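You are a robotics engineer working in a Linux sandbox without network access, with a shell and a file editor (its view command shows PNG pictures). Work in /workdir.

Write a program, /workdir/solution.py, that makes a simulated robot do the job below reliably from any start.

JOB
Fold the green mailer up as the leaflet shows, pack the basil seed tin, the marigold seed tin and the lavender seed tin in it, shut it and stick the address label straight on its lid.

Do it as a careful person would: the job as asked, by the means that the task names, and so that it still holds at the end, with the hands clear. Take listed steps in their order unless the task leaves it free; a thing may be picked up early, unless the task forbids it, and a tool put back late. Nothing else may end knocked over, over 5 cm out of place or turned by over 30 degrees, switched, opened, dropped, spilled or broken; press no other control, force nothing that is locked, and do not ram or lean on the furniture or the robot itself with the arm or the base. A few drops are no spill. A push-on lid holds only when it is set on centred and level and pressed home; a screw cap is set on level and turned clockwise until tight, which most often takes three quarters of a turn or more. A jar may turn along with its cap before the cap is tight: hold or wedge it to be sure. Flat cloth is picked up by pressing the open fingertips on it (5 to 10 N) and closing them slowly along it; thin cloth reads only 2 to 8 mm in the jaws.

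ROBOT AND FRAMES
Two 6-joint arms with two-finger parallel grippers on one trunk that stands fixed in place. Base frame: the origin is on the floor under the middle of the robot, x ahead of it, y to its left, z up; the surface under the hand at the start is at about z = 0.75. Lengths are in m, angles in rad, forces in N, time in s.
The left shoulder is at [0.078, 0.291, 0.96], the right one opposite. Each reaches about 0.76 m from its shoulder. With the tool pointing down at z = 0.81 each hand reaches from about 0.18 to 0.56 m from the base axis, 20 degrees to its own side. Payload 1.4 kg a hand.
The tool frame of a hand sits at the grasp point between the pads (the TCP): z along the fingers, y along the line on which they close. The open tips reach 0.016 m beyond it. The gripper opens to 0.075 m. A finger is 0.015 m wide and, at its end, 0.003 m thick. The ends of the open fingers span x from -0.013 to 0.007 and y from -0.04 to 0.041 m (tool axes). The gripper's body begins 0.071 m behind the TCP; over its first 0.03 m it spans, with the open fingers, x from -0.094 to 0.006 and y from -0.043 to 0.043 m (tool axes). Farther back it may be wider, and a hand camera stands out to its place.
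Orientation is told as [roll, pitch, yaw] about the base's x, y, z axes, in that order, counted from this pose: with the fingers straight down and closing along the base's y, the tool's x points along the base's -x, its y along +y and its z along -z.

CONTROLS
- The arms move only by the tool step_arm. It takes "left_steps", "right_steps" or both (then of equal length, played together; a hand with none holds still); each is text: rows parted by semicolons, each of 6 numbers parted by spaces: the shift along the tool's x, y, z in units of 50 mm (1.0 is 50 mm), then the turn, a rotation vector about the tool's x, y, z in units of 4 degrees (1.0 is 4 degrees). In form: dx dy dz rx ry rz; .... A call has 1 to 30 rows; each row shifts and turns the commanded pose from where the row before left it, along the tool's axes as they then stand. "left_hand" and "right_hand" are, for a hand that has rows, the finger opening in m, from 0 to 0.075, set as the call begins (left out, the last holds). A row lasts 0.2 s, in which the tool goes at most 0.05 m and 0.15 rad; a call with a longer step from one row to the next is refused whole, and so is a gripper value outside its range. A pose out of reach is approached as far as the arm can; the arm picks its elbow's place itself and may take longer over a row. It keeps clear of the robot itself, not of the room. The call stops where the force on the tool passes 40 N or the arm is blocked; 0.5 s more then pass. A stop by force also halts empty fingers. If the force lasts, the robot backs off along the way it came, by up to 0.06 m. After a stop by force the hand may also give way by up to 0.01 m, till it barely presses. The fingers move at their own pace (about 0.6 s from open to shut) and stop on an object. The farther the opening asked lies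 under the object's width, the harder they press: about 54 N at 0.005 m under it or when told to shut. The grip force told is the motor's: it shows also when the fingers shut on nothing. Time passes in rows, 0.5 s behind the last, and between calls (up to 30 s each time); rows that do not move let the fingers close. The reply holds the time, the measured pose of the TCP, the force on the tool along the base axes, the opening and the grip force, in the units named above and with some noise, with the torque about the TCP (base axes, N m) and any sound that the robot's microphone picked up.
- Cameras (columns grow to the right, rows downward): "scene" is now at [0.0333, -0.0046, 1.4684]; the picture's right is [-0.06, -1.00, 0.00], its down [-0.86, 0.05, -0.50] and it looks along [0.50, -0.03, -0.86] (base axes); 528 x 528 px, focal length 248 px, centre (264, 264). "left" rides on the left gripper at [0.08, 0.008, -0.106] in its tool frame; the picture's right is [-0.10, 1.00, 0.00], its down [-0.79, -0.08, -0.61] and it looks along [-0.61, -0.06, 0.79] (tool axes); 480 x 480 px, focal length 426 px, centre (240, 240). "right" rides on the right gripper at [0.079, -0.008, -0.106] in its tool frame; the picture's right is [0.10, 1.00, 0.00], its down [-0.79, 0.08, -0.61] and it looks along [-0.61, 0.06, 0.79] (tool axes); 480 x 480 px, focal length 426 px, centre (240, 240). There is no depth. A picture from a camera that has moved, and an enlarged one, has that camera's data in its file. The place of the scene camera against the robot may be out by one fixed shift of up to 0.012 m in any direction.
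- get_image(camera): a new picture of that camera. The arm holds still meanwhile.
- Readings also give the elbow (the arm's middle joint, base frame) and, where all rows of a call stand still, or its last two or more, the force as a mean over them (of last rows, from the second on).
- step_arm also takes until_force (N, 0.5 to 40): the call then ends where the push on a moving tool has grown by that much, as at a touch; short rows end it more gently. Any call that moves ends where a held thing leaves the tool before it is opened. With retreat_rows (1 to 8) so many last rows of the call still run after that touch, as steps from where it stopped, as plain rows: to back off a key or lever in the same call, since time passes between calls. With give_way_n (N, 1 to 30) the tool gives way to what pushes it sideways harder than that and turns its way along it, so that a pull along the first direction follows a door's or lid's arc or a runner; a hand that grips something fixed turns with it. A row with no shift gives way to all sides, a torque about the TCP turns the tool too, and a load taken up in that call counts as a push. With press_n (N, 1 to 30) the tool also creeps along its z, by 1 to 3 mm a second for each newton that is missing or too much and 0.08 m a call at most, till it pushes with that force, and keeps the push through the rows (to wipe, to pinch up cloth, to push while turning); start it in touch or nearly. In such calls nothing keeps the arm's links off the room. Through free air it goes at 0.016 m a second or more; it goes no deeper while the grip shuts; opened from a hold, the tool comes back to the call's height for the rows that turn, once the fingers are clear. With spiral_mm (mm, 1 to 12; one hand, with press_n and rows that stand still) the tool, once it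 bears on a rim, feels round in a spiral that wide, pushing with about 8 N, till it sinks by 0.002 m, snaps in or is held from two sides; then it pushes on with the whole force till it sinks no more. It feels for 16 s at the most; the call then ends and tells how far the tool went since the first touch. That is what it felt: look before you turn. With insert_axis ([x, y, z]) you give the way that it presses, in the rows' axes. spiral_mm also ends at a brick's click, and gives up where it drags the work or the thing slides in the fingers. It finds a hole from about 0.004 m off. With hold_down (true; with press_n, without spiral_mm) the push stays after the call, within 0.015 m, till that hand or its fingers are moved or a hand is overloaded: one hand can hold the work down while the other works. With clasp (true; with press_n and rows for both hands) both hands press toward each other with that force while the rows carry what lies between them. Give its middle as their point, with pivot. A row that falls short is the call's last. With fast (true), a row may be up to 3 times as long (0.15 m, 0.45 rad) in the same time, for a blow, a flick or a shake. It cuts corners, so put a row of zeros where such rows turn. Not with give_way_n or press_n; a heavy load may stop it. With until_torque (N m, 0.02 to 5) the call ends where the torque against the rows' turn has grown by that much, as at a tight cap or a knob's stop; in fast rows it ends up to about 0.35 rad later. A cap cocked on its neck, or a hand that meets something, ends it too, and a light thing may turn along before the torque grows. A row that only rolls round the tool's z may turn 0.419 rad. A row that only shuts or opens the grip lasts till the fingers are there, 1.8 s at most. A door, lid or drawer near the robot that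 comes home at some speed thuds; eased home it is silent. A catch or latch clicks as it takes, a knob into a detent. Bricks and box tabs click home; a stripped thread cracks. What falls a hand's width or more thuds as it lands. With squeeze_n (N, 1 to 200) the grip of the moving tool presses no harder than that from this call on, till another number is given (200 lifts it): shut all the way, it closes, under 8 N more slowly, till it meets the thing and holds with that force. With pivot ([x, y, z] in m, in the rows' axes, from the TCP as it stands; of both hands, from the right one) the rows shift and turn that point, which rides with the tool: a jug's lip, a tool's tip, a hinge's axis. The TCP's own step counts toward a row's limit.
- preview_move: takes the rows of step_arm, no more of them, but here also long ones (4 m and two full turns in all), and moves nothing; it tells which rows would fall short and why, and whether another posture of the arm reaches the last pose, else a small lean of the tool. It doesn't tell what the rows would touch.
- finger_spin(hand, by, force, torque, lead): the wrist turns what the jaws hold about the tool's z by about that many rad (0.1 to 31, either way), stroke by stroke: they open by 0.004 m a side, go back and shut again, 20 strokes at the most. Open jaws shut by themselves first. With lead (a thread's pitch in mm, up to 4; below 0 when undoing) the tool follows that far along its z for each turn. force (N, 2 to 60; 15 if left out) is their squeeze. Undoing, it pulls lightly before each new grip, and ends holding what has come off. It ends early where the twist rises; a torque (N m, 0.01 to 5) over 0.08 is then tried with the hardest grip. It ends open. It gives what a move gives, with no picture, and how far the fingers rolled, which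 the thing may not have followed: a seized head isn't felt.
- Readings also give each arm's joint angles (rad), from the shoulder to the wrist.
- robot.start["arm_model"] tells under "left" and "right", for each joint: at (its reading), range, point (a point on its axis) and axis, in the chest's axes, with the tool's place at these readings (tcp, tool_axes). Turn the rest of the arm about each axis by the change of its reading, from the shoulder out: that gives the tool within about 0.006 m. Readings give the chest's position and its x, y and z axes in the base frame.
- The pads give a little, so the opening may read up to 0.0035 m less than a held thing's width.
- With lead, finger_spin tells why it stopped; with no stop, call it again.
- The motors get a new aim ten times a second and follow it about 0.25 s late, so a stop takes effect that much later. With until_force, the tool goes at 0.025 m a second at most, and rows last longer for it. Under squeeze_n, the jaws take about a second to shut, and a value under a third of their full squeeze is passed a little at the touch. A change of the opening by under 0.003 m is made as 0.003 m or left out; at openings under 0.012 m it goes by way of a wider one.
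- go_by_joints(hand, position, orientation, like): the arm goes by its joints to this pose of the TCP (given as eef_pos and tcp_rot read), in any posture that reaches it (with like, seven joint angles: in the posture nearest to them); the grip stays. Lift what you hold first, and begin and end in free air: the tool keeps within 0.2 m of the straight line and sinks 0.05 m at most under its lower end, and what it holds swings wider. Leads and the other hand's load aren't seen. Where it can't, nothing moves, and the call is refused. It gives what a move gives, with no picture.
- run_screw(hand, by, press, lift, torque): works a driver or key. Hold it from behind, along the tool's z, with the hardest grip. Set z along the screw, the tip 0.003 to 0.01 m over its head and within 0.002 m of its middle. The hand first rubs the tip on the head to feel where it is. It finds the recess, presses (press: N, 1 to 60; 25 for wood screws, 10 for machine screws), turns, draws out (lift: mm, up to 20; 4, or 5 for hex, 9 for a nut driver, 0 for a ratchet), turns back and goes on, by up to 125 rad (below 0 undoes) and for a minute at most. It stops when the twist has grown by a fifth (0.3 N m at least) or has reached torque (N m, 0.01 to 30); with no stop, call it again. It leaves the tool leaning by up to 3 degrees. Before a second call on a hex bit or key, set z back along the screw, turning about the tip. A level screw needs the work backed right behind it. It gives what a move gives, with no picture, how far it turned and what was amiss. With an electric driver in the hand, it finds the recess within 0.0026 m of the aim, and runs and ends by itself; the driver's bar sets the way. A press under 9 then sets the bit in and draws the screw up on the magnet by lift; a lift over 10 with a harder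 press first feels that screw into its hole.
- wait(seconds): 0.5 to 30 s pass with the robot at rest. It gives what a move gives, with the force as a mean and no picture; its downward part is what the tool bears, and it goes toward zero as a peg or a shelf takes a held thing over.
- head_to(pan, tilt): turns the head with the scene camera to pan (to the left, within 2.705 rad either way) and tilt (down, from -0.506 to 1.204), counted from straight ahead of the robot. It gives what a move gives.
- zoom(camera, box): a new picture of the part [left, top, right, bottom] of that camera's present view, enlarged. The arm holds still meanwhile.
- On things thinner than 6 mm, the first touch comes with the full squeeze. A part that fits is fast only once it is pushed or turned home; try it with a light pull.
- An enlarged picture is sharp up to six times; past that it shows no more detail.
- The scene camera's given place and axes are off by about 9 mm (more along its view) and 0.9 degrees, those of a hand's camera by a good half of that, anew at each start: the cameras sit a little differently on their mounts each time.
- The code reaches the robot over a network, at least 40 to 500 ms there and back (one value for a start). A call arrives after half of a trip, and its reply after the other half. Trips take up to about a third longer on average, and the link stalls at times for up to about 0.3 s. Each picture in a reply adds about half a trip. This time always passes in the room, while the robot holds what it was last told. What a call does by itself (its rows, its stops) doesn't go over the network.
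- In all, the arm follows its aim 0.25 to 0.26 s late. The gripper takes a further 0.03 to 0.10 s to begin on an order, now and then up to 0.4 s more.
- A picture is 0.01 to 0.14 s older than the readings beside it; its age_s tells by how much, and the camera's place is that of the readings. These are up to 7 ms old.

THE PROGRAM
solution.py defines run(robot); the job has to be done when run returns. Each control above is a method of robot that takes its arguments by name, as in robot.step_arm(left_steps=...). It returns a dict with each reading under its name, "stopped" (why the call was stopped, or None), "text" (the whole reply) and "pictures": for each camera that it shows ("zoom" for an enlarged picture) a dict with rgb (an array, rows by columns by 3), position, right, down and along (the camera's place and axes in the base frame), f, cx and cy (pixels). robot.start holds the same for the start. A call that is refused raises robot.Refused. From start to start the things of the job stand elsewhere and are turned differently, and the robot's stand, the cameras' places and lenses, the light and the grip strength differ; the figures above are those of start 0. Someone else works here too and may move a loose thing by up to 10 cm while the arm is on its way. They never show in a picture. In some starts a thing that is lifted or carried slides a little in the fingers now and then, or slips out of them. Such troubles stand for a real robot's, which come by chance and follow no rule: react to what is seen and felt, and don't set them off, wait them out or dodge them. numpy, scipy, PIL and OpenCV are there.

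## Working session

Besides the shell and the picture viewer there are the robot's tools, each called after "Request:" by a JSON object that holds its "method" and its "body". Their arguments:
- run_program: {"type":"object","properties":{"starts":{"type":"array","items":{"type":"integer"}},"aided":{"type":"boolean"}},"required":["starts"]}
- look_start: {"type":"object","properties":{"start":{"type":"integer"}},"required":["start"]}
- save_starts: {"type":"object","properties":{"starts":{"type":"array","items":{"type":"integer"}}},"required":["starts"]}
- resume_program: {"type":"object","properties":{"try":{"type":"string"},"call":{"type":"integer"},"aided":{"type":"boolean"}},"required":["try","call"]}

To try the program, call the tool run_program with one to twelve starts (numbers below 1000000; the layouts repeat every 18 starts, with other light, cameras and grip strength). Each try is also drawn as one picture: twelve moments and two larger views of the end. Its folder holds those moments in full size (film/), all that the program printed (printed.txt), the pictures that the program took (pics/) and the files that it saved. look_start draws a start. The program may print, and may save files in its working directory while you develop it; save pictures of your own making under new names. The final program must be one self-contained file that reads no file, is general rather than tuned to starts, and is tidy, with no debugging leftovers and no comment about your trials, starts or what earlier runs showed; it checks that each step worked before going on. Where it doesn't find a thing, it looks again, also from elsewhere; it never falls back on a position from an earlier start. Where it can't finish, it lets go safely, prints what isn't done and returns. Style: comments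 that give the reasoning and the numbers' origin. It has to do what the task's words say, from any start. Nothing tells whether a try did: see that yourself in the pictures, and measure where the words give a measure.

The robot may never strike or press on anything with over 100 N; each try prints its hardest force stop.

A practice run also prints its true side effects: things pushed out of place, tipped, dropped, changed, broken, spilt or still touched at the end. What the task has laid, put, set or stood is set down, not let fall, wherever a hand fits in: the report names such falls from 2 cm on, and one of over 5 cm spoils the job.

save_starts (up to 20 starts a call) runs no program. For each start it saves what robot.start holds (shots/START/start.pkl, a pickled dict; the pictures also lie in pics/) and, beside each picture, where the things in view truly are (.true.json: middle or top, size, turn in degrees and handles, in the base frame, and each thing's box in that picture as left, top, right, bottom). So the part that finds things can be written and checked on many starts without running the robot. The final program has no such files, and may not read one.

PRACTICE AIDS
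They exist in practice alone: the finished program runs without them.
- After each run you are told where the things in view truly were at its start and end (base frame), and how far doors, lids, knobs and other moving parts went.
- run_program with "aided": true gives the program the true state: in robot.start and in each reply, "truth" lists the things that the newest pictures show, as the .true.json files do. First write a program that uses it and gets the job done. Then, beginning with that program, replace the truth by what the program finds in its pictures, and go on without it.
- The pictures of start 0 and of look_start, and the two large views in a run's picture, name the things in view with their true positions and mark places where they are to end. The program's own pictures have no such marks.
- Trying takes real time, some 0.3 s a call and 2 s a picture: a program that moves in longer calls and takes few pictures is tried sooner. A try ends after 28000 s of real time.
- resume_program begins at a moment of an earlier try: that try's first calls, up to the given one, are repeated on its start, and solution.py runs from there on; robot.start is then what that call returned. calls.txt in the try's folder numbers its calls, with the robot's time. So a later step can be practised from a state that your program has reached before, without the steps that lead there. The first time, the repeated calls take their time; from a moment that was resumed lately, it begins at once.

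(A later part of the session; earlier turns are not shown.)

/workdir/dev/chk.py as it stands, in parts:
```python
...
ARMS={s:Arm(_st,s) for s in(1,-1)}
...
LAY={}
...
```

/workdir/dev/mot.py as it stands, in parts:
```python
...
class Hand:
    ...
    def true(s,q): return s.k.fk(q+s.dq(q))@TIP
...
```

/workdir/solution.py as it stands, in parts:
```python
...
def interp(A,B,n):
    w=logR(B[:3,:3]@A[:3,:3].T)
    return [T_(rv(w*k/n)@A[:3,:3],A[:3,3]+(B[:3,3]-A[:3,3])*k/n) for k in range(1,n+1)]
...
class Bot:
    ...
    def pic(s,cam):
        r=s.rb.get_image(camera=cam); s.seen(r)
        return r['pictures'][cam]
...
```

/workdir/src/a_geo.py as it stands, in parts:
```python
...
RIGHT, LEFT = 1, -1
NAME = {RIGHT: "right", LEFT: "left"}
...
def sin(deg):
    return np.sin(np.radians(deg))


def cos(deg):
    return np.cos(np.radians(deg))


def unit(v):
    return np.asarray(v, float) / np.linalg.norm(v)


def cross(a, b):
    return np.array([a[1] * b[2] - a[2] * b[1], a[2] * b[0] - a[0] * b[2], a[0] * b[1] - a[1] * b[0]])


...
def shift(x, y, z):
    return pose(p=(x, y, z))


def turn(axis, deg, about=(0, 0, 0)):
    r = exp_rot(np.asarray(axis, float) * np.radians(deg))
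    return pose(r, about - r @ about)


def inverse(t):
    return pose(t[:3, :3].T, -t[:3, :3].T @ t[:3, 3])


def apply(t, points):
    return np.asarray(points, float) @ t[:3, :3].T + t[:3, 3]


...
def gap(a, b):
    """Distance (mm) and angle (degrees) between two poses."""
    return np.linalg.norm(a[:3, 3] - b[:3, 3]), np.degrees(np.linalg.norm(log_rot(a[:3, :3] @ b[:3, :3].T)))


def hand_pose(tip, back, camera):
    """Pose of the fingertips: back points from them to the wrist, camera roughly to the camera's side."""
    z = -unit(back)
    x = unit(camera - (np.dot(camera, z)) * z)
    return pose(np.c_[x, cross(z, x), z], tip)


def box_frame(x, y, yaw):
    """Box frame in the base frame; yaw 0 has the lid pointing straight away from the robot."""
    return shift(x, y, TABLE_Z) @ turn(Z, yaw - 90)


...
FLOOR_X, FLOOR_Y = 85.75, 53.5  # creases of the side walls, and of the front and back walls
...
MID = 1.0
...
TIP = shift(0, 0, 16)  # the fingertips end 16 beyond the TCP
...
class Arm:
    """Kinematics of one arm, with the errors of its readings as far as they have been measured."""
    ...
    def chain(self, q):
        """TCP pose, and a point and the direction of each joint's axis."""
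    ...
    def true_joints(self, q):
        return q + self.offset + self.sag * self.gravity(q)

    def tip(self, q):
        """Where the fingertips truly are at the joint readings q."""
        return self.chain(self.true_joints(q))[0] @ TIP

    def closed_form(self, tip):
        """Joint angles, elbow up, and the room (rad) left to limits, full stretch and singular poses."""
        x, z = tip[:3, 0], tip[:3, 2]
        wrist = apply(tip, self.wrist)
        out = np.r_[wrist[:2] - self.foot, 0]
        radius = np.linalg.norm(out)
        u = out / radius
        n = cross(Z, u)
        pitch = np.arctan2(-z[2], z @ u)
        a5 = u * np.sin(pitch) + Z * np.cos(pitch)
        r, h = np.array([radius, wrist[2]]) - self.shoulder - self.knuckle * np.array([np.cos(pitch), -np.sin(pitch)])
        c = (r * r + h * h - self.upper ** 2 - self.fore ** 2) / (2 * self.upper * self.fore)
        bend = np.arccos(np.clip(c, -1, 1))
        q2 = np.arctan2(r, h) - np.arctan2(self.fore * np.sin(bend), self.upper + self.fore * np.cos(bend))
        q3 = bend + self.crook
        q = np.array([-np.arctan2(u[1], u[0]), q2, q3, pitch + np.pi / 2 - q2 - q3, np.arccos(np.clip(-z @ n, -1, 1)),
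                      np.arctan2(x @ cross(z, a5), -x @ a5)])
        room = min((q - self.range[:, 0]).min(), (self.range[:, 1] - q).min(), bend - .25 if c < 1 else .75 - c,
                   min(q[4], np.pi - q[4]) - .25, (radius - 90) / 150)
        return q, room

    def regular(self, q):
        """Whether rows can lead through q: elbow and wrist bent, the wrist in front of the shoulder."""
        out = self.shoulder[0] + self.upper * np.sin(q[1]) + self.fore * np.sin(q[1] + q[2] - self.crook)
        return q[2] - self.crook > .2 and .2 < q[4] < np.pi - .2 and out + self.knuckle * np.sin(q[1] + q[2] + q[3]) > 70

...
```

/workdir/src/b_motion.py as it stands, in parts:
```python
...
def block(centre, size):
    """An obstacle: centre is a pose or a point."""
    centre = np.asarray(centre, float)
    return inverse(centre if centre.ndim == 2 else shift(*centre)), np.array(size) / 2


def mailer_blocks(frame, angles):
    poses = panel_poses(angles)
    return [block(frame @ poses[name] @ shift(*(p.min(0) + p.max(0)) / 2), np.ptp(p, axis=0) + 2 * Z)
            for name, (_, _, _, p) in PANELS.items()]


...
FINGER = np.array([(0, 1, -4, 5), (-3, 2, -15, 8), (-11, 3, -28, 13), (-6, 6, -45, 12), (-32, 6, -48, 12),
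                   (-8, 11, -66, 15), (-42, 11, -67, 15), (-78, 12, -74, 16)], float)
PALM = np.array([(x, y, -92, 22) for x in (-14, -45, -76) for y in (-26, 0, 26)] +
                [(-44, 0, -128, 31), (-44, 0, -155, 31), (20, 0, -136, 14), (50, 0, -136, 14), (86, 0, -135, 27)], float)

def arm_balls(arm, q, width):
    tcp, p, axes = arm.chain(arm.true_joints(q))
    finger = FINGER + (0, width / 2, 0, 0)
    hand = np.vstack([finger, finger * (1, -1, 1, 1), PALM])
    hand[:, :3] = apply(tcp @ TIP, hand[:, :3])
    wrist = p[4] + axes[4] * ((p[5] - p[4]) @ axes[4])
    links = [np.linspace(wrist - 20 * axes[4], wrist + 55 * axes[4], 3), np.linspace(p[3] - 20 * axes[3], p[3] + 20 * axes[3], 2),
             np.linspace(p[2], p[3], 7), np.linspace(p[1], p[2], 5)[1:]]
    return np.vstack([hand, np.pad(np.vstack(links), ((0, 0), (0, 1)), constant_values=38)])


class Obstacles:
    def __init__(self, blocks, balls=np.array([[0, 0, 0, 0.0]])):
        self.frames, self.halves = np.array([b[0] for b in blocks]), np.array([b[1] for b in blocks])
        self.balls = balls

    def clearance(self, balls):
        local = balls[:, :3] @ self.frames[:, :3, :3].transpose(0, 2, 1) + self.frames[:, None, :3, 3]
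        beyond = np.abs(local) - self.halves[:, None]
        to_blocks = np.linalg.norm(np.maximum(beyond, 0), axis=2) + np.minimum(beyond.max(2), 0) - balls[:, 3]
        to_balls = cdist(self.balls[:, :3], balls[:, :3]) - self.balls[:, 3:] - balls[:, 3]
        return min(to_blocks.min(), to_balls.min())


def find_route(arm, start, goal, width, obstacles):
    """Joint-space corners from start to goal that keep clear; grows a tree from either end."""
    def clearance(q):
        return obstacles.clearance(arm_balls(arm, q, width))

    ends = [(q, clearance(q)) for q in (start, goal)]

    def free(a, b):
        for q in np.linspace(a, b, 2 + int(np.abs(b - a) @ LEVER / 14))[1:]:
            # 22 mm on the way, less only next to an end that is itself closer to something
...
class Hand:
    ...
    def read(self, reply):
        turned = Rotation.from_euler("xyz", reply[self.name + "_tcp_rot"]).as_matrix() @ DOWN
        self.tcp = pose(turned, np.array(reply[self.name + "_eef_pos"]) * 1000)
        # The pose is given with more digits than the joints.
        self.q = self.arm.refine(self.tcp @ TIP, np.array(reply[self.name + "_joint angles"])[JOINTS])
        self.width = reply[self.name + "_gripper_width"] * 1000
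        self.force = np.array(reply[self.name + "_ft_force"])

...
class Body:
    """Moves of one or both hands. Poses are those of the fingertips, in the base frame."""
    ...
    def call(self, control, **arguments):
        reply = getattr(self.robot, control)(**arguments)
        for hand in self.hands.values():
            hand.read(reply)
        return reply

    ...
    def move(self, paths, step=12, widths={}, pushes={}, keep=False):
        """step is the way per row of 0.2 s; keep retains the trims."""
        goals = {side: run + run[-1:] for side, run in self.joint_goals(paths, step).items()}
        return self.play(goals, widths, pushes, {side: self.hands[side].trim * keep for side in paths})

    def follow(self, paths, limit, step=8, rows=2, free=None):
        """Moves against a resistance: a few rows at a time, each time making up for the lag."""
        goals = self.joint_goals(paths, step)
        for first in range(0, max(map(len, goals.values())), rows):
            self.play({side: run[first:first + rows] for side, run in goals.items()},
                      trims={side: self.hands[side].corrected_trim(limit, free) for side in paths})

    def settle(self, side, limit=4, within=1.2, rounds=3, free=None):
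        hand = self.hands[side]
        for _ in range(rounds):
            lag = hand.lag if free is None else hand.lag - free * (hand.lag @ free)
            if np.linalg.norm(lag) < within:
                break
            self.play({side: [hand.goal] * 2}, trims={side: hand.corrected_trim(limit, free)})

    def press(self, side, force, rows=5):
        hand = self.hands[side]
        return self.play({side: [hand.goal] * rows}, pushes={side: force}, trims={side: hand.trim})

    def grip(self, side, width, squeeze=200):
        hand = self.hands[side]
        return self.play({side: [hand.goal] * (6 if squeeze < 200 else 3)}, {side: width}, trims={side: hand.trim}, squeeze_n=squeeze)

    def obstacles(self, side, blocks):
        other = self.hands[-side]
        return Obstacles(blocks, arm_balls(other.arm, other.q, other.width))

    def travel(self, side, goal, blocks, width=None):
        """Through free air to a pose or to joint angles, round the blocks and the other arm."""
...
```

```bash
cd /workdir; python3 - <<'EOF'
s=open('/workdir/src/a_geo.py').read()
s=s.replace("q = np.array([-np.arctan2(u[1], u[0]), q2, q3, pitch + np.pi / 2 - q2 - q3, np.arccos(np.clip(-z @ n, -1, 1)),\n                      np.arctan2(x @ cross(z, a5), -x @ a5)])",
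"q = np.array([np.arctan2(u[1], u[0]), q2, q3, pitch + np.pi / 2 - q2 - q3, np.arccos(np.clip(z @ n, -1, 1)),\n                      np.arctan2(x @ cross(a5, z), -x @ a5)])")
open('/workdir/src/a_geo.py','w').write(s)
EOF
python3 - <<'EOF'
import sys; sys.path.insert(0,'/workdir/dev')
from chk import *
np.set_printoptions(precision=3,suppress=True)
for sd in (1,-1):
  a=ARMS[sd]; rng=np.random.default_rng(0); e=0;n=0;m=0
  print(a.chain([0,0,np.pi/2,0,np.pi/2,0])[1:],a.foot)
  for i in range(2000):
    q=rng.uniform([-1,0,.6,-1,.5,-2],[1,1.2,2.5,1.4,2.6,2]); q2,room=a.closed_form(a.chain(q)[0]@TIP)
    if room>0 and a.regular(q):
        e=np.abs(q-q2).max(); m+=1
        if e>.02:
            n+=1
            if n<5: print(q,q2,room,gap(a.chain(q)[0],a.chain(q2)[0]))
  print(n,m)
EOF
```

```text
(array([[  59.9  , -300.   ,  919.   ],
       [  79.914, -299.982,  959.9  ],
       [  79.879, -299.948, 1223.9  ],
       [ 324.823, -299.958, 1283.91 ],
       [ 398.81 , -299.967, 1323.494],
       [ 434.137, -299.968, 1284.   ]]), array([[ 0.,  0.,  1.],
       [-0.,  1.,  0.],
       [-0.,  1.,  0.],
       [-0.,  1.,  0.],
       [ 0., -0., -1.],
       [ 1.,  0., -0.]])) [  59.9 -300. ]
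0 1997
(array([[  59.9  ,  300.   ,  919.   ],
       [  79.848,  299.984,  959.9  ],
       [  79.874,  299.938, 1223.905],
       [ 324.948,  299.945, 1283.895],
       [ 398.953,  299.963, 1323.407],
       [ 434.252,  299.989, 1283.808]]), array([[ 0.,  0., -1.],
       [ 0.,  1.,  0.],
       [ 0.,  1., -0.],
       [ 0.,  1., -0.],
       [-0.,  0.,  1.],
       [-1.,  0.,  0.]])) [ 59.9 300. ]
[ 0.274  0.324  0.678 -0.96   2.208  1.651] [-0.274  0.324  0.677 -0.96   0.934 -1.651] 0.18729352492207374 (np.float64(31.199211746559072), np.float64(141.21797973050357))
[ 0.213  0.875  1.633  1.244  2.213 -1.989] [-0.213  0.875  1.633  1.244  0.928  1.989] 0.07035815735670825 (np.float64(119.6682554531144), np.float64(126.93452546146877))
[ 0.715  0.04   1.986 -0.578  2.313  0.166] [-0.715  0.04   1.987 -0.579  0.829 -0.166] 0.5788646259361206 (np.float64(470.73830849983904), np.float64(28.41367594470288))
[-0.401  0.507  0.654 -0.702  1.908  0.589] [ 0.401  0.508  0.653 -0.702  1.233 -0.589] 0.16340823331987547 (np.float64(439.49794926442576), np.float64(59.299816555113615))
1997 1997
```

```bash
cd /workdir; python3 - <<'EOF'
s=open('/workdir/src/a_geo.py').read()
s=s.replace("q = np.array([np.arctan2(u[1], u[0]), q2, q3, pitch + np.pi / 2 - q2 - q3, np.arccos(np.clip(z @ n, -1, 1)),\n                      np.arctan2(x @ cross(a5, z), -x @ a5)])",
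"# The left arm is the mirror image of the right one.\n        q = np.array([self.side * np.arctan2(u[1], u[0]), q2, q3, pitch + np.pi / 2 - q2 - q3,\n                      np.arccos(np.clip(self.side * z @ n, -1, 1)), self.side * np.arctan2(x @ cross(a5, z), -x @ a5)])")
open('/workdir/src/a_geo.py','w').write(s)
EOF
python3 - <<'EOF'
import sys; sys.path.insert(0,'/workdir/dev')
from chk import *
np.set_printoptions(precision=3,suppress=True)
for sd in (1,-1):
  a=ARMS[sd]; rng=np.random.default_rng(0); e=0;n=0;m=0
  for i in range(2000):
    q=rng.uniform([-1,0,.6,-1,.5,-2],[1,1.2,2.5,1.4,2.6,2]); q2,room=a.closed_form(a.chain(q)[0]@TIP)
    if room>0 and a.regular(q):
        e=np.abs(q-q2).max(); m+=1
        if e>.02: n+=1
  print(n,m)
for s in LAY: print(s,{k:np.round(v).tolist() for k,v in LAY[s].items()})
import json
print(json.load(open('/workdir/shots/3/pics/000_scene.true.json'))['things'][:4])
EOF
```

```text
0 1997
0 1997
0 {'box': [395.0, -69.0, -18.0], 'tray': [450, 290], 'label': [475.0, -370.0], 'edge': 260.0}
1 {'box': [396.0, -32.0, 28.0], 'tray': [442.0, 298.0], 'label': [474.0, -370.0], 'edge': 259.0}
2 {'box': [408.0, -4.0, -39.0], 'tray': [450, 290], 'label': [474.0, -370.0], 'edge': 259.0}
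3 {'box': [461.0, -66.0, -3.0], 'tray': [514.0, 238.0], 'label': [524.0, -420.0], 'edge': 309.0}
4 {'box': [336.0, -229.0, -21.0], 'tray': [390, 130], 'label': [424.0, -520.0], 'edge': 209.0}
5 {'box': [411.0, -179.0, -30.0], 'tray': [450, 150], 'label': [474.0, -520.0], 'edge': 259.0}
6 {'box': [444.0, -30.0, 10.0], 'tray': [510, 335], 'label': [524, -320], 'edge': 309}
7 {'box': [462.0, -82.0, -29.0], 'tray': [493.0, 273.0], 'label': [524.0, -370.0], 'edge': 309.0}
8 {'box': [470.0, -3.0, 17.0], 'tray': [565, 330], 'label': [574, -320], 'edge': 359}
9 {'box': [296.0, -103.0, 18.0], 'tray': [358.0, 220.0], 'label': [373.0, -427.0], 'edge': 158.0}
10 {'box': [382.0, 58.0, -26.0], 'tray': [442.0, 344.0], 'label': [474.0, -320.0], 'edge': 259.0}
11 {'box': [358.0, 45.0, 18.0], 'tray': [402.0, 380.0], 'label': [424.0, -320.0], 'edge': 209.0}
12 {'box': [434.0, -145.0, -30.0], 'tray': [495, 195], 'label': [524.0, -470.0], 'edge': 309.0}
13 {'box': [365.0, -153.0, -28.0], 'tray': [397.0, 158.0], 'label': [424.0, -520.0], 'edge': 209.0}
14 {'box': [353.0, -132.0, 10.0], 'tray': [395, 190], 'label': [424.0, -470.0], 'edge': 209.0}
15 {'box': [328.0, -122.0, -5.0], 'tray': [395, 190], 'label': [424.0, -470.0], 'edge': 209.0}
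16 {'box': [442.0, -103.0, 5.0], 'tray': [515.0, 209.0], 'label': [513.0, -475.0], 'edge': 298.0}
17 {'box': [482.0, -140.0, -25.0], 'tray': [548.0, 169.0], 'label': [574.0, -470.0], 'edge': 359.0}
[{'name': 'green mailer', 'centre': [0.461, -0.066, 0.751], 'size': [0.171, 0.107, 0.002], 'yaw': -93.0, 'tilt': 0, 'foot_top_z': [0.75, 0.752], 'box': [246, 258, 290, 283]}, {'name': 'basil seed tin', 'centre': [0.474, 0.274, 0.782], 'size': [0.042, 0.042, 0.017], 'yaw': -87.0, 'tilt': 0, 'foot_top_z': [0.774, 0.791], 'box': [174, 266, 186, 278]}, {'name': 'green mailer inside', 'top': [0.465, -0.066, 0.752], 'size': [0.132, 0.081], 'yaw': -93.0}, {'name': 'marigold seed tin', 'centre': [0.478, 0.198, 0.782], 'size': [0.042, 0.042, 0.017], 'yaw': -87.0, 'tilt': 0, 'foot_top_z': [0.774, 0.791], 'box': [194, 264, 205, 275]}]
```

```bash
cd /workdir; cat > dev/aid.py <<'EOF'


# ================= dev only: truth, snapshots, save/resume
import pickle,os,time
np.set_printoptions(suppress=True,linewidth=200)
CAL3={1:([7.4,.1,11.9,14.3,28.7,-34.7],[0,.5,-4.8,16.5,-2.4,0]),-1:([-20.1,34.1,-45.8,78.8,-6.5,-24.6],[0,-1,1.6,16.2,7.1,0])}
TN={'front wall':'front','back wall':'back','lid':'lid','tuck flap':'tuck'}
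for _s in(1,-1):
    for _a,_b in(('front ear','front ear'),('back ear','back ear'),('outer wall','outer'),('wall top','top'),('inner wall','inner'),('lid wing','wing')): TN[NAME[_s]+' '+_a]=(_b,_s)
def short(k): return k if isinstance(k,str) else 'RL'[k[1]<0]+''.join(w[0] for w in k[0].split())
class Count:
    def __init__(s,rb,n): s.rb=rb; s.n=n; s.start=rb.start; s.truth={}; s.last=rb.start; s.note(rb.start)
    def note(s,r):
        s.last=r
        for t in r.get('truth',[]): s.truth[t['name']]=t
        for l in r.get('text','').split('\n'):
            if any(w in l for w in('sound','click','thud','heard')): print('   SOUND',s.n,l[:200])
    def __getattr__(s,k):
        f=getattr(s.rb,k)
        def g(**kw):
            s.n+=1; r=f(**kw); s.note(r); return r
        return g
def dump(o):
    if isinstance(o,Count): return None
    if isinstance(o,dict): return {k:dump(v) for k,v in o.items()}
    if isinstance(o,list): return [dump(v) for v in o]
    if type(o).__name__ in globals() and hasattr(o,'__dict__'): return ('OBJ',type(o).__name__,dump(o.__dict__))
    return o
def undump(o,rb):
    if isinstance(o,dict): return {k:(rb if k=='robot' else undump(v,rb)) for k,v in o.items()}
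    if isinstance(o,list): return [undump(v,rb) for v in o]
    if isinstance(o,tuple) and len(o)==3 and isinstance(o[0],str) and o[0]=='OBJ':
        c=globals()[o[1]]; x=c.__new__(c); x.__dict__.update(undump(o[2],rb)); return x
    return o
def save(job,name):
    pickle.dump((dump(job),job.robot.n,job.robot.truth),open(name+'.pkl','wb')); print('SAVED',name,'call',job.robot.n,'t=%.0f'%job.robot.last['t'])
def load(robot,path):
    d,n,tr=pickle.load(open('/workdir/runs/'+path+'.pkl','rb')); rb=Count(robot,n); rb.truth={**tr,**rb.truth}; return undump(d,rb)
def true_state(rb):
    m=rb.truth['green mailer']
    return box_frame(m['centre'][0]*1000,m['centre'][1]*1000,m['yaw']+90),{TN[n[13:]]:t['now'] for n,t in rb.truth.items() if 'now' in t and n[13:] in TN}
SHOTS=[]
def shot(pic,tag):
    im=cv2.resize(pic['rgb'][...,::-1].copy(),(400,400),interpolation=cv2.INTER_AREA); cv2.putText(im,str(tag),(3,14),0,.5,(0,255,255),1); SHOTS.append(im)
    for p in range(0,len(SHOTS),12):
        S=SHOTS[p:p+12]; S=S+[S[0]*0]*(-len(S)%4)
        if p+12>=len(SHOTS): cv2.imwrite('m%d.png'%(p//12),np.vstack([np.hstack(S[i:i+4]) for i in range(0,len(S),4)]))
def log(job,tag,*sides):
    o='%s'%tag; Bi=inverse(job.frame); m=job.robot.truth['green mailer']
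    for s in sides:
        h=job.hands[s]; o+=' %s p=%s lag=%s rot=%.0f F=%s w=%.1f'%(h.name[0].upper(),np.round(apply(Bi,h.tip[:3,3])).astype(int),np.round(Bi[:3,:3]@h.lag).astype(int),gap(h.tip,h.wanted)[1],np.round(Bi[:3,:3]@h.force).astype(int),h.width)
    print(o,'|',' '.join('%s=%.0f'%(short(k),v) for k,v in true_state(job.robot)[1].items() if abs(v)>1.5),'| box',np.round(apply(Bi,np.array(m['centre'])*1000)).astype(int),'yaw %.0f tilt %s'%(m['yaw']+90,m['tilt']))
def snap(job,tag,*sides,at=(0,20,40),half=170):
    c=job.scene; d=apply(job.frame,at)/1000-c['position']; z=d@c['along']; u=c['cx']+c['f']*d@c['right']/z; v=c['cy']+c['f']*d@c['down']/z; w=max(44,half/1000*c['f']/z)
    r=job.robot.zoom(camera='scene',box=[int(u-w),int(v-w),int(u+w),int(v+w)]); shot(r['pictures']['zoom'],tag); log(job,tag,*sides)
def handsnap(job,side,tag): shot(job.robot.get_image(camera=NAME[side])['pictures'][NAME[side]],tag)
EOF
cat > dev/x0.py <<'EOF'
FRONT_HINGE=np.array([0,-FLOOR_Y,MID])
class Exp(Body):
    def __init__(s,robot):
        Body.__init__(s,Count(robot,0)); s.scene={k:v for k,v in robot.start['pictures']['scene'].items() if k!='rgb'}
        for sd,h in s.hands.items(): h.arm.offset,h.arm.sag=[np.array(v)/1000 for v in CAL3[sd]]
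        s.frame,s.angles=true_state(s.robot); s.edge=309
        e=s.edge
        s.room=[block((e+500,0,700),(1000,3000,100)),block((514,238,770),(176,176,42)),block((560,-420,787),(165,120,76)),block((e+480,0,900),(140,1000,400)),block((0,0,700),(90,90,1400))]
    def see(s,tag='see',*sides):
        snap(s,tag,*sides); s.frame,s.angles=true_state(s.robot)
    def go(s,side,T,width=None): s.travel(side,s.frame@T,s.room+mailer_blocks(s.frame,s.angles),width)
    def to(s,side,*Ts,**kw): s.move({side:[s.frame@T for T in Ts]},**kw)
    def rel(s,side): return inverse(s.frame)@s.hands[side].wanted
def lean(right,back): return unit([np.tan(np.radians(right)),np.tan(np.radians(back)),1])
def out(d): return shift(0,0,-d)
def wall_grasp(side,a): return turn(-X,a,FRONT_HINGE)@hand_pose((side*50,-FLOOR_Y-27,MID),(side*sin(35),-cos(35),0),side*X)
EOF
cat > dev/x1.py <<'EOF'
def run(robot):
    j=Exp(robot)
    D=lambda x,y,z: hand_pose((x,y,z),lean(-30,-5),-X)
    j.go(LEFT,D(0,10,50),70); j.to(LEFT,D(0,10,5)); j.press(LEFT,-6*Z); log(j,'hold',LEFT)
    j.to(LEFT,D(0,-95,5),step=10); log(j,'drag',LEFT); j.press(LEFT,0*Z); j.to(LEFT,D(0,-85,40)); j.see('dragged',LEFT)
    H=lambda z: hand_pose((-35,20,z),lean(-38,0),-X)
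    j.to(LEFT,H(25),widths={LEFT:40}); j.to(LEFT,H(5)); j.press(LEFT,-14*Z)
    R=(turn(Y,28)@turn(X,35))[:3,:3]
    def G(y,z):
        T=hand_pose((62,y,z),R@Z,R@X); return T@shift(0,21*np.sign(T[1,1]),0)
    j.go(RIGHT,G(-118,50),40)
    j.to(RIGHT,G(-118,10),G(-112,-14),G(-100,-14)); snap(j,'under',RIGHT)
    def arc(a):
        r=np.interp(a,[0,30,60,200],[42,40,38,38]); return j.frame@G(-53.5-r*cos(a),1+r*sin(a))
    for a0,a1 in((0,45),(50,90),(95,125),(130,140)):
        j.follow({RIGHT:[arc(a) for a in range(a0,a1+1,5)]},limit=12); snap(j,'arc%d'%a1,RIGHT)
    j.settle(RIGHT,limit=12); snap(j,'set',RIGHT)
    j.call('wait',seconds=10)
    j.move({RIGHT:[arc(a) for a in range(130,69,-10)]}); j.to(RIGHT,shift(0,-5,50)@j.rel(RIGHT)); j.to(RIGHT,j.rel(RIGHT)@out(60))
    j.press(LEFT,0*Z); j.to(LEFT,H(70)); j.see('front done'); save(j,'s1')
    # L takes the front wall
    a=j.angles['front']
    j.go(LEFT,shift(0,0,45)@wall_grasp(LEFT,a),30); j.to(LEFT,wall_grasp(LEFT,a)); j.settle(LEFT); snap(j,'straddle',LEFT); j.grip(LEFT,0); snap(j,'pinch',LEFT)
    save(j,'s2')
    j.go(RIGHT,inverse(j.frame)@hand_pose((250,-330,950),unit([-1,-.3,1]),-X))
    F=box_frame(395,-40,-40)
    j.move({LEFT:[shift(0,0,6)@j.frame@wall_grasp(LEFT,a),shift(0,0,6)@F@wall_grasp(LEFT,a),F@wall_grasp(LEFT,a)]},step=10); j.frame=F; snap(j,'moved',LEFT)
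    j.follow({LEFT:[F@wall_grasp(LEFT,b) for b in np.linspace(a,a-35,6)]},limit=4); snap(j,'tilted',LEFT,half=250,at=(0,60,30))
    print({n:t['centre'] for n,t in j.robot.truth.items() if n.endswith('lid')})
    save(j,'s3')
EOF
cat > dev/mk.sh <<'EOF'
#!/bin/bash
# usage: dev/mk.sh dev/xN.py
cd /workdir; cat src/a_geo.py src/b_motion.py dev/aid.py dev/x0.py "$@" > solution.py; python3 -m py_compile solution.py
EOF
chmod +x dev/mk.sh; dev/mk.sh dev/x1.py
```

```text
(no output)
```

Request:
{"method": "run_program", "body": {"starts": [3], "aided": true}}

```text
start 3: the program crashed; ended at 70 s after 45 calls; force stops 0; side effects: none; picture: runs/022_start3/film.png
truly, at the start (base frame, m): green mailer middle [0.461, -0.066, 0.751], turned -93.0 degrees; basil seed tin middle [0.474, 0.274, 0.782], turned -87.0 degrees; green mailer inside top [0.465, -0.066, 0.752], turned -93.0 degrees; marigold seed tin middle [0.478, 0.198, 0.782], turned -87.0 degrees; lavender seed tin middle [0.55, 0.278, 0.782], turned -87.0 degrees; address label middle [0.524, -0.42, 0.825], turned -90.0 degrees; label feeder middle [0.56, -0.42, 0.787], turned -90.0 degrees; green mailer right inner wall middle [0.453, -0.231, 0.751], turned to 0.0 degrees (shut 90.0, open 0.0); green mailer right front ear middle [0.379, -0.168, 0.751], turned to -0.0 degrees (shut 90.0, open 0.0); green mailer right wall top middle [0.454, -0.204, 0.751], turned to 0.0 degrees (shut 90.0, open 0.0); seed tin tray middle [0.514, 0.238, 0.765], turned -87.0 degrees; green mailer right outer wall middle [0.455, -0.177, 0.751], turned to -0.0 degrees (shut 90.0, open 0.0); tomato seed tin middle [0.554, 0.202, 0.782], turned -87.0 degrees; green mailer right back ear middle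 [0.532, -0.176, 0.751], turned to 0.0 degrees (shut 90.0, open 0.0)
truly, at the end (base frame, m): green mailer middle [0.397, -0.061, 0.751], turned -92.0 degrees; basil seed tin middle [0.474, 0.274, 0.782], turned -87.0 degrees; green mailer inside top [0.401, -0.061, 0.752], turned -92.0 degrees; marigold seed tin middle [0.478, 0.198, 0.782], turned -87.0 degrees; address label middle [0.524, -0.42, 0.825], turned -90.0 degrees; green mailer left outer wall middle [0.401, 0.05, 0.751], turned to 0.0 degrees (shut 90.0, open 0.0); green mailer front wall middle [0.342, -0.059, 0.776], turned to 86.0 degrees (shut 90.0, open 0.0); green mailer back wall middle [0.476, -0.064, 0.751], turned to -0.0 degrees (shut 90.0, open 0.0); green mailer left back ear middle [0.478, 0.043, 0.751], turned to 0.0 degrees (shut 90.0, open 0.0); green mailer left front ear middle [0.344, 0.047, 0.774], turned to -4.5 degrees (shut 90.0, open 0.0); green mailer left wall top middle [0.402, 0.077, 0.751], turned to -0.0 degrees (shut 90.0, open 0.0); green mailer right front ear middle [0.337, -0.166, 0.774], turned to -4.5 degrees (shut 90.0, open 0.0); green mailer left inner wall middle [0.403, 0.104, 0.751], turned to -0.0 degrees (shut 90.0, open 0.0); green mailer lid middle [0.553, -0.066, 0.751], turned to 0.0 degrees (shut 90.0, open 0.0); green mailer left lid wing middle [0.558, 0.029, 0.751], turned to 0.0 degrees (shut 90.0, open 0.0); green mailer right outer wall middle [0.394, -0.172, 0.751], turned to 0.0 degrees (shut 90.0, open 0.0)
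truly, parts that move: green mailer right inner wall turns from 90 (shut) to 0 (open) degrees: 0 at the start, 0 to 0 on the way, -0 at the end; green mailer right front ear turns from 90 (shut) to 0 (open) degrees: -0 at the start, -15.8 to -0 on the way, -4.5 at the end; green mailer right wall top turns from 90 (shut) to 0 (open) degrees: 0 at the start, 0 to 0 on the way, 0 at the end; green mailer right outer wall turns from 90 (shut) to 0 (open) degrees: -0 at the start, -0 to -0 on the way, 0 at the end; green mailer right back ear turns from 90 (shut) to 0 (open) degrees: 0 at the start, 0 to 0 on the way, 0 at the end; green mailer back wall turns from 90 (shut) to 0 (open) degrees: -0 at the start, -0 to -0 on the way, -0 at the end; green mailer front wall turns from 90 (shut) to 0 (open) degrees: 0 at the start, 0 to 145 on the way, 86 at the end; green mailer left outer wall turns from 90 (shut) to 0 (open) degrees: -0 at the start, -0 to -0 on the way, 0 at the end
hold L p=[3 4 9] lag=[-4  6 -4] rot=1 F=[0 1 9] w=69.8 |  | box [1 1 1] yaw -3 tilt 0
drag L p=[  0 -76  13] lag=[  0 -20  -8] rot=4 F=[1 4 6] w=69.5 |  | box [ -6 -60   1] yaw -2 tilt 0
dragged L p=[ -1 -88  36] lag=[0 3 4] rot=0 F=[ 0 -1 -2] w=69.8 |  | box [ -3 -65   1] yaw -2 tilt 0
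under R p=[ 71 -86  -8] lag=[-3  4  4] rot=1 F=[ 1 -1  2] w=40.0 |  | box [1 1 1] yaw -2 tilt 0
arc45 R p=[ 68 -62  40] lag=[ 0 -2 -1] rot=0 F=[ 0 -4 -3] w=40.3 | front=57 | box [1 1 1] yaw -2 tilt 0
arc90 R p=[ 68 -37  49] lag=[0 0 0] rot=0 F=[ 0 -3  1] w=40.3 | front=94 | box [1 1 1] yaw -2 tilt 0
arc125 R p=[ 67 -14  43] lag=[0 0 0] rot=0 F=[ 1 -4  1] w=40.3 | front=130 | box [1 1 1] yaw -2 tilt 0
arc140 R p=[67 -7 38] lag=[ 0  0 -2] rot=0 F=[ 2 -7  5] w=40.0 | Rfe=-8 front=143 Lfe=-8 | box [1 1 1] yaw -2 tilt 0
set R p=[67 -6 37] lag=[ 1 -2 -1] rot=0 F=[ 0 -4  1] w=40.0 | Rfe=-16 front=145 Lfe=-16 | box [1 1 1] yaw -2 tilt 0
front done | Rfe=-4 front=86 Lfe=-4 | box [1 1 1] yaw -2 tilt 0
Traceback (most recent call last):
  File "solution.py", line 613, in run
    j.press(LEFT,0*Z); j.to(LEFT,H(70)); j.see('front done'); save(j,'s1')
                                                              ~~~~^^^^^^^^
  File "solution.py", line 557, in save
    pickle.dump((dump(job),job.robot.n,job.robot.truth),open(name+'.pkl','wb')); print('SAVED',name,'call',job.robot.n,'t=%.0f'%job.robot.last['t'])
                                                                                                                                ~~~~~~~~~~~~~~^^^^^
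KeyError: 't'
```

```bash
cd /workdir; sed -i "s/s.last=r$/s.last=r if 't' in r else s.last/; s/job.robot.last\['t'\]/job.robot.last.get('t',0)/" dev/aid.py; ls runs/022_start3; tail -3 runs/022_start3/calls.txt
cat > dev/x2.py <<'EOF'
def run(robot):
    j=load(robot,'022_start3/s1')
    a=j.angles['front']
    j.go(RIGHT,inverse(j.frame)@hand_pose((250,-330,950),unit([-1,-.3,1]),-X))
    j.go(LEFT,shift(0,0,45)@wall_grasp(LEFT,a),30); j.to(LEFT,wall_grasp(LEFT,a)); j.settle(LEFT); snap(j,'straddle',LEFT); j.grip(LEFT,0); snap(j,'pinch',LEFT)
    save(j,'s2')
    F=box_frame(395,-40,-40)
    j.move({LEFT:[shift(0,0,6)@j.frame@wall_grasp(LEFT,a),shift(0,0,6)@F@wall_grasp(LEFT,a),F@wall_grasp(LEFT,a)]},step=10); j.frame=F; snap(j,'moved',LEFT)
    j.follow({LEFT:[F@wall_grasp(LEFT,b) for b in np.linspace(a,a-35,6)]},limit=4); snap(j,'tilted',LEFT,half=250,at=(0,60,30))
    print({n:t['centre'] for n,t in j.robot.truth.items() if n.endswith('lid')})
    save(j,'s3')
EOF
dev/mk.sh dev/x2.py
```

```text
calls.txt
film
film.png
m0.png
pics
printed.txt
s1.pkl
solution.py
43 67.9 s step_arm
44 69.9 s step_arm
45 70.1 s zoom
```

Request:
{"method": "resume_program", "body": {"try": "runs/022_start3", "call": 45, "aided": true}}

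```text
start 3: the program crashed; ended at 74 s after 2 calls; force stops 0; side effects: none; picture: runs/023_start3/film.png
truly, at the start (base frame, m): green mailer middle [0.461, -0.066, 0.751], turned -93.0 degrees; basil seed tin middle [0.474, 0.274, 0.782], turned -87.0 degrees; green mailer inside top [0.465, -0.066, 0.752], turned -93.0 degrees; marigold seed tin middle [0.478, 0.198, 0.782], turned -87.0 degrees; lavender seed tin middle [0.55, 0.278, 0.782], turned -87.0 degrees; address label middle [0.524, -0.42, 0.825], turned -90.0 degrees; label feeder middle [0.56, -0.42, 0.787], turned -90.0 degrees; green mailer right inner wall middle [0.453, -0.231, 0.751], turned to 0.0 degrees (shut 90.0, open 0.0); green mailer right front ear middle [0.379, -0.168, 0.751], turned to -0.0 degrees (shut 90.0, open 0.0); green mailer right wall top middle [0.454, -0.204, 0.751], turned to 0.0 degrees (shut 90.0, open 0.0); seed tin tray middle [0.514, 0.238, 0.765], turned -87.0 degrees; green mailer right outer wall middle [0.455, -0.177, 0.751], turned to -0.0 degrees (shut 90.0, open 0.0); tomato seed tin middle [0.554, 0.202, 0.782], turned -87.0 degrees; green mailer right back ear middle [0.532, -0.176, 0.751], turned to 0.0 degrees (shut 90.0, open 0.0)
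truly, at the end (base frame, m): green mailer middle [0.397, -0.061, 0.751], turned -92.0 degrees; basil seed tin middle [0.474, 0.274, 0.782], turned -87.0 degrees; green mailer inside top [0.401, -0.061, 0.752], turned -92.0 degrees; marigold seed tin middle [0.478, 0.198, 0.782], turned -87.0 degrees; address label middle [0.524, -0.42, 0.825], turned -90.0 degrees; green mailer left outer wall middle [0.401, 0.05, 0.751], turned to 0.0 degrees (shut 90.0, open 0.0); green mailer front wall middle [0.342, -0.059, 0.776], turned to 86.0 degrees (shut 90.0, open 0.0); green mailer back wall middle [0.476, -0.064, 0.751], turned to -0.0 degrees (shut 90.0, open 0.0); green mailer left back ear middle [0.478, 0.043, 0.751], turned to 0.0 degrees (shut 90.0, open 0.0); green mailer left front ear middle [0.344, 0.047, 0.774], turned to -4.5 degrees (shut 90.0, open 0.0); green mailer left wall top middle [0.402, 0.077, 0.751], turned to -0.0 degrees (shut 90.0, open 0.0); green mailer left inner wall middle [0.403, 0.104, 0.751], turned to -0.0 degrees (shut 90.0, open 0.0); green mailer lid middle [0.553, -0.066, 0.751], turned to 0.0 degrees (shut 90.0, open 0.0); green mailer left lid wing middle [0.558, 0.029, 0.751], turned to 0.0 degrees (shut 90.0, open 0.0); green mailer right outer wall middle [0.394, -0.172, 0.751], turned to 0.0 degrees (shut 90.0, open 0.0); green mailer right back ear middle [0.471, -0.17, 0.751], turned to 0.0 degrees (shut 90.0, open 0.0)
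truly, parts that move: green mailer right inner wall turns from 90 (shut) to 0 (open) degrees: 0 at the start, 0 to 0 on the way, -0 at the end; green mailer right front ear turns from 90 (shut) to 0 (open) degrees: -0 at the start, -15.8 to -0 on the way, -4.5 at the end; green mailer right wall top turns from 90 (shut) to 0 (open) degrees: 0 at the start, 0 to 0 on the way, 0 at the end; green mailer right outer wall turns from 90 (shut) to 0 (open) degrees: -0 at the start, -0 to -0 on the way, 0 at the end; green mailer right back ear turns from 90 (shut) to 0 (open) degrees: 0 at the start, 0 to 0 on the way, 0 at the end; green mailer back wall turns from 90 (shut) to 0 (open) degrees: -0 at the start, -0 to -0 on the way, -0 at the end; green mailer front wall turns from 90 (shut) to 0 (open) degrees: 0 at the start, 0 to 145 on the way, 86 at the end; green mailer left outer wall turns from 90 (shut) to 0 (open) degrees: -0 at the start, -0 to -0 on the way, 0 at the end
Traceback (most recent call last):
  File "solution.py", line 597, in run
    j.go(RIGHT,inverse(j.frame)@hand_pose((250,-330,950),unit([-1,-.3,1]),-X))
    ~~~~^^^^^^^^^^^^^^^^^^^^^^^^^^^^^^^^^^^^^^^^^^^^^^^^^^^^^^^^^^^^^^^^^^^^^^
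  File "solution.py", line 588, in go
    def go(s,side,T,width=None): s.travel(side,s.frame@T,s.room+mailer_blocks(s.frame,s.angles),width)
                                 ~~~~~~~~^^^^^^^^^^^^^^^^^^^^^^^^^^^^^^^^^^^^^^^^^^^^^^^^^^^^^^^^^^^^^
  File "solution.py", line 517, in travel
    self.call("go_by_joints", hand=hand.name, position=list(tcp[:3, 3] / 1000), like=list(np.insert(goal, 2, 0)),
    ~~~~~~~~~^^^^^^^^^^^^^^^^^^^^^^^^^^^^^^^^^^^^^^^^^^^^^^^^^^^^^^^^^^^^^^^^^^^^^^^^^^^^^^^^^^^^^^^^^^^^^^^^^^^^
  File "solution.py", line 429, in call
    reply = getattr(self.robot, control)(**arguments)
  File "solution.py", line 542, in g
    s.n+=1; r=f(**kw); s.note(r); return r
              ~^^^^^^
Refused: it found no way there; nothing moved
```

```bash
cd /workdir; cat runs/023_start3/calls.txt | tail -4; cat > /tmp/t.py <<'EOF'
import sys; sys.path.insert(0,'/workdir/dev')
from chk import *
np.set_printoptions(precision=3,suppress=True)
a=ARMS[1]
T=hand_pose((250,-330,950),unit([-1,-.3,1]),-X)
q,room=a.closed_form(T); print(q,room,a.chain(q)[1])
EOF
python3 /tmp/t.py
```

```text
43 67.9 s step_arm
44 69.9 s step_arm
45 70.1 s zoom
46 73.3 s step_arm
[-0.674 -0.784  2.508  0.882  0.935 -0.376] 0.21729866406476048 [[  59.9   -300.     919.   ]
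 [  75.547 -312.479  959.9  ]
 [ -70.093 -196.065 1146.802]
 [ 126.163 -352.896 1168.846]
 [ 182.263 -397.734 1125.447]
 [ 180.17  -369.208 1080.842]]
```

View /workdir/runs/023_start3/film.png

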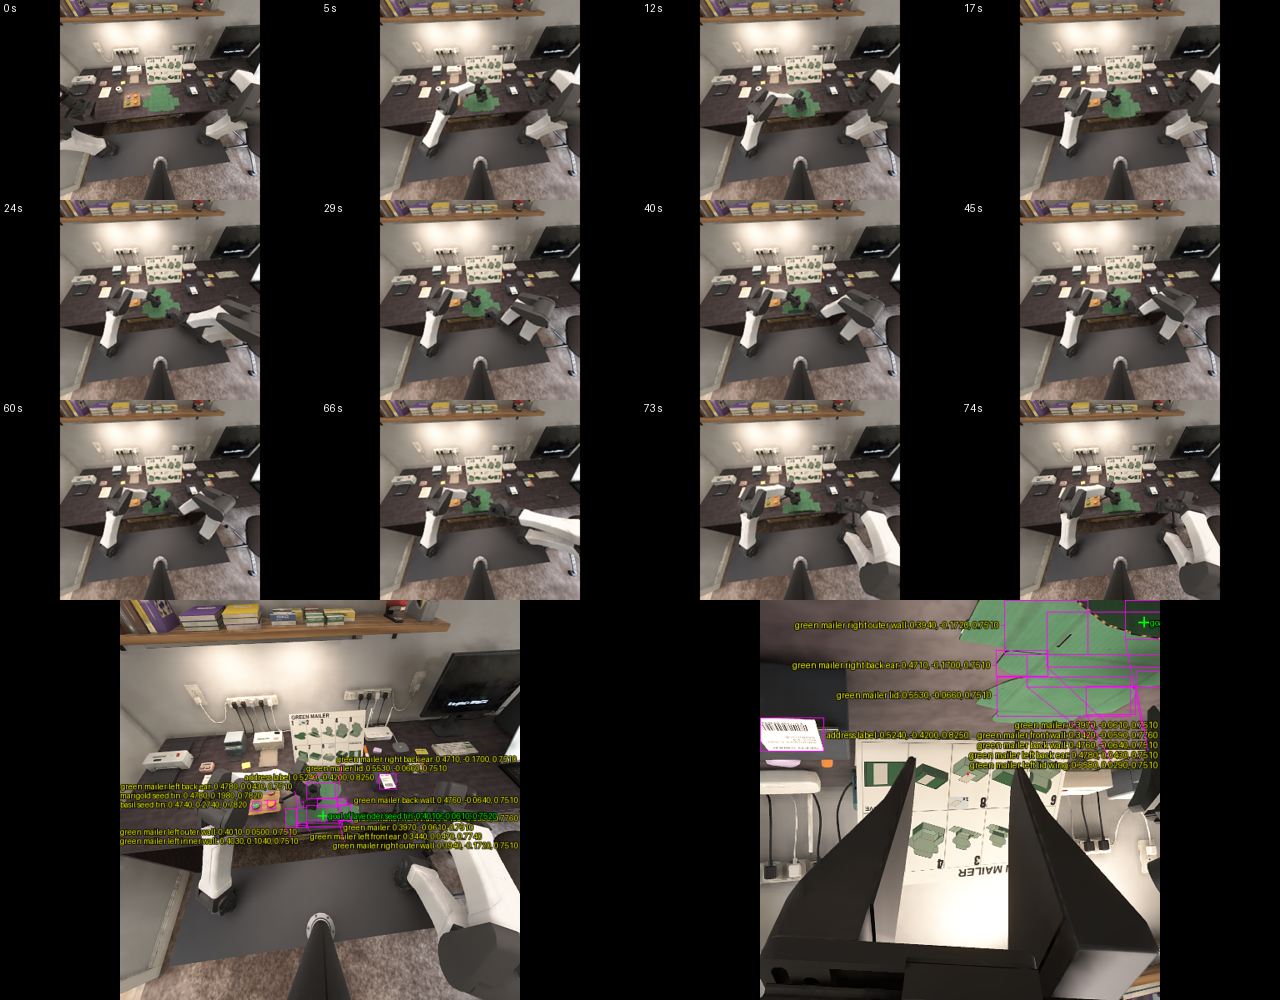

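```bash
cd /workdir; python3 - <<'EOF'
s=open('/workdir/src/b_motion.py').read()
a=s.index("def arm_balls"); b=s.index("def find_route")
s=s[:a]+'''def arm_balls(arm, q, width):
    """Balls that fill the hand, the wrist and forearm, and the upper arm with the shoulder."""
    tcp, p, axes = arm.chain(arm.true_joints(q))
    finger = FINGER + (0, width / 2, 0, 0)
    hand = np.vstack([finger, finger * (1, -1, 1, 1), PALM])
    hand[:, :3] = apply(tcp @ TIP, hand[:, :3])
    wrist = p[4] + axes[4] * ((p[5] - p[4]) @ axes[4])
    fore = [wrist + np.outer([-20, 18, 55], axes[4]), p[3] + np.outer([-20, 20], axes[3]), np.linspace(p[2], p[3], 7)]
    upper = [np.linspace(p[1], p[2], 5)[:-1], p[0] - np.outer([0, 45], Z)]
    return hand, np.c_[np.vstack(fore), np.full(12, 38)], np.c_[np.vstack(upper), np.full(6, 50)]


def apart(a, b):
    return (cdist(a[:, :3], b[:, :3]) - a[:, 3:] - b[:, 3]).min()


class Obstacles:
    def __init__(self, blocks, balls=np.array([[0, 0, 0, 0.0]])):
        self.frames, self.halves = np.array([b[0] for b in blocks]), np.array([b[1] for b in blocks])
        self.balls = balls

    def distance(self, balls):
        local = balls[:, :3] @ self.frames[:, :3, :3].transpose(0, 2, 1) + self.frames[:, None, :3, 3]
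        beyond = np.abs(local) - self.halves[:, None]
        to_blocks = np.linalg.norm(np.maximum(beyond, 0), axis=2) + np.minimum(beyond.max(2), 0) - balls[:, 3]
        return min(to_blocks.min(), apart(self.balls, balls))

    def clearance(self, arm, q, width):
        hand, fore, upper = arm_balls(arm, q, width)
        return min(self.distance(np.vstack([hand, fore, upper])), apart(hand, upper))


'''+s[b:]
s=s.replace("return obstacles.clearance(arm_balls(arm, q, width))","return obstacles.clearance(arm, q, width)")
s=s.replace("return Obstacles(blocks, arm_balls(other.arm, other.q, other.width))","return Obstacles(blocks, np.vstack(arm_balls(other.arm, other.q, other.width)))")
open('/workdir/src/b_motion.py','w').write(s)
EOF
sed -i 's/j.go(RIGHT,inverse(j.frame)@hand_pose((250,-330,950),unit(\[-1,-.3,1\]),-X))/j.travel(RIGHT,[-.5,.2,1.7,1.1,1.57,0],j.room+mailer_blocks(j.frame,j.angles))/' dev/x2.py
cat > /tmp/t.py <<'EOF'
exec(open('/workdir/src/a_geo.py').read()+open('/workdir/src/b_motion.py').read())
import pickle
a=Arm(pickle.load(open('/workdir/shots/3/start.pkl','rb')),1)
for q in ([-0.674,-0.784,2.508,0.882,0.935,-0.376],[-.5,.2,1.7,1.1,1.57,0]):
    h,f,u=arm_balls(a,np.array(q),40); print(apart(h,u),a.tip(np.array(q))[:3,3])
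EOF
python3 /tmp/t.py; dev/mk.sh dev/x2.py
```

```text
-35.22936059406423 [ 247.85706773 -328.22608019  948.861023  ]
91.1178707366227 [ 336.48098213 -450.93974821  936.36814704]
```

Request:
{"method": "resume_program", "body": {"try": "runs/022_start3", "call": 45, "aided": true}}

```text
start 3: the program ran to its end; ended at 98 s after 20 calls; force stops 0; side effects: sp mailer front is still touched; picture: runs/024_start3/film.png
truly, at the start (base frame, m): green mailer middle [0.461, -0.066, 0.751], turned -93.0 degrees; basil seed tin middle [0.474, 0.274, 0.782], turned -87.0 degrees; green mailer inside top [0.465, -0.066, 0.752], turned -93.0 degrees; marigold seed tin middle [0.478, 0.198, 0.782], turned -87.0 degrees; lavender seed tin middle [0.55, 0.278, 0.782], turned -87.0 degrees; address label middle [0.524, -0.42, 0.825], turned -90.0 degrees; label feeder middle [0.56, -0.42, 0.787], turned -90.0 degrees; green mailer right inner wall middle [0.453, -0.231, 0.751], turned to 0.0 degrees (shut 90.0, open 0.0); green mailer right front ear middle [0.379, -0.168, 0.751], turned to -0.0 degrees (shut 90.0, open 0.0); green mailer right wall top middle [0.454, -0.204, 0.751], turned to 0.0 degrees (shut 90.0, open 0.0); seed tin tray middle [0.514, 0.238, 0.765], turned -87.0 degrees; green mailer right outer wall middle [0.455, -0.177, 0.751], turned to -0.0 degrees (shut 90.0, open 0.0); tomato seed tin middle [0.554, 0.202, 0.782], turned -87.0 degrees; green mailer right back ear middle [0.532, -0.176, 0.751], turned to 0.0 degrees (shut 90.0, open 0.0)
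truly, at the end (base frame, m): green mailer middle [0.395, -0.04, 0.751], turned -131.0 degrees; basil seed tin middle [0.474, 0.274, 0.782], turned -87.0 degrees; green mailer inside top [0.398, -0.043, 0.752], turned -131.0 degrees; lavender seed tin middle [0.55, 0.278, 0.782], turned -87.0 degrees; address label middle [0.524, -0.42, 0.825], turned -90.0 degrees; green mailer left front ear middle [0.412, 0.086, 0.768], turned to -4.4 degrees (shut 90.0, open 0.0); green mailer front wall middle [0.343, 0.005, 0.771], turned to 51.6 degrees (shut 90.0, open 0.0); green mailer left outer wall middle [0.468, 0.044, 0.751], turned to 0.3 degrees (shut 90.0, open 0.0); green mailer left wall top middle [0.486, 0.065, 0.751], turned to -0.0 degrees (shut 90.0, open 0.0); green mailer left inner wall middle [0.503, 0.085, 0.751], turned to -0.0 degrees (shut 90.0, open 0.0); green mailer left back ear middle [0.523, -0.009, 0.751], turned to 0.2 degrees (shut 90.0, open 0.0); green mailer right front ear middle [0.273, -0.075, 0.769], turned to -4.5 degrees (shut 90.0, open 0.0); green mailer back wall middle [0.455, -0.091, 0.752], turned to -0.3 degrees (shut 90.0, open 0.0); green mailer right outer wall middle [0.323, -0.124, 0.752], turned to 0.4 degrees (shut 90.0, open 0.0); green mailer right wall top middle [0.305, -0.145, 0.752], turned to 0.0 degrees (shut 90.0, open 0.0); green mailer right back ear middle [0.384, -0.171, 0.752], turned to 0.4 degrees (shut 90.0, open 0.0)
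truly, parts that move: green mailer right inner wall turns from 90 (shut) to 0 (open) degrees: 0 at the start, 0 to 0 on the way, 0 at the end; green mailer right front ear turns from 90 (shut) to 0 (open) degrees: -0 at the start, -4.5 to -0 on the way, -4.5 at the end; green mailer right wall top turns from 90 (shut) to 0 (open) degrees: 0 at the start, 0 to 0 on the way, 0 at the end; green mailer right outer wall turns from 90 (shut) to 0 (open) degrees: -0 at the start, -0 to 0.4 on the way, 0.4 at the end; green mailer right back ear turns from 90 (shut) to 0 (open) degrees: 0 at the start, 0 to 0.4 on the way, 0.4 at the end; green mailer left outer wall turns from 90 (shut) to 0 (open) degrees: 0 at the start, 0 to 0.3 on the way, 0.3 at the end; green mailer front wall turns from 90 (shut) to 0 (open) degrees: 86 at the start, 51.6 to 86 on the way, 51.6 at the end; green mailer back wall turns from 90 (shut) to 0 (open) degrees: -0 at the start, -0.3 to -0 on the way, -0.3 at the end
straddle L p=[-49 -56  29] lag=[-2  0 -1] rot=0 F=[ 0  0 -1] w=29.9 | Rfe=-4 front=86 Lfe=-4 | box [0 0 1] yaw -2 tilt 0
pinch L p=[-49 -56  29] lag=[-2  0 -1] rot=0 F=[0 1 0] w=1.4 | Rfe=-4 front=86 Lfe=-4 | box [1 5 1] yaw -3 tilt 0
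SAVED s2 call 54 t=85
moved L p=[-50 -54  27] lag=[ 0 -2  1] rot=1 F=[ 0 -1  1] w=1.4 | Rfe=-4 front=86 Lfe=-4 | box [-2  5  2] yaw -40 tilt 0
tilted L p=[-50 -72  20] lag=[0 1 1] rot=1 F=[1 0 3] w=1.4 | Rfe=-4 front=52 Lfe=-4 | box [0 0 1] yaw -41 tilt 0
{'green mailer lid': [0.553, -0.066, 0.751]}
SAVED s3 call 65 t=98
```

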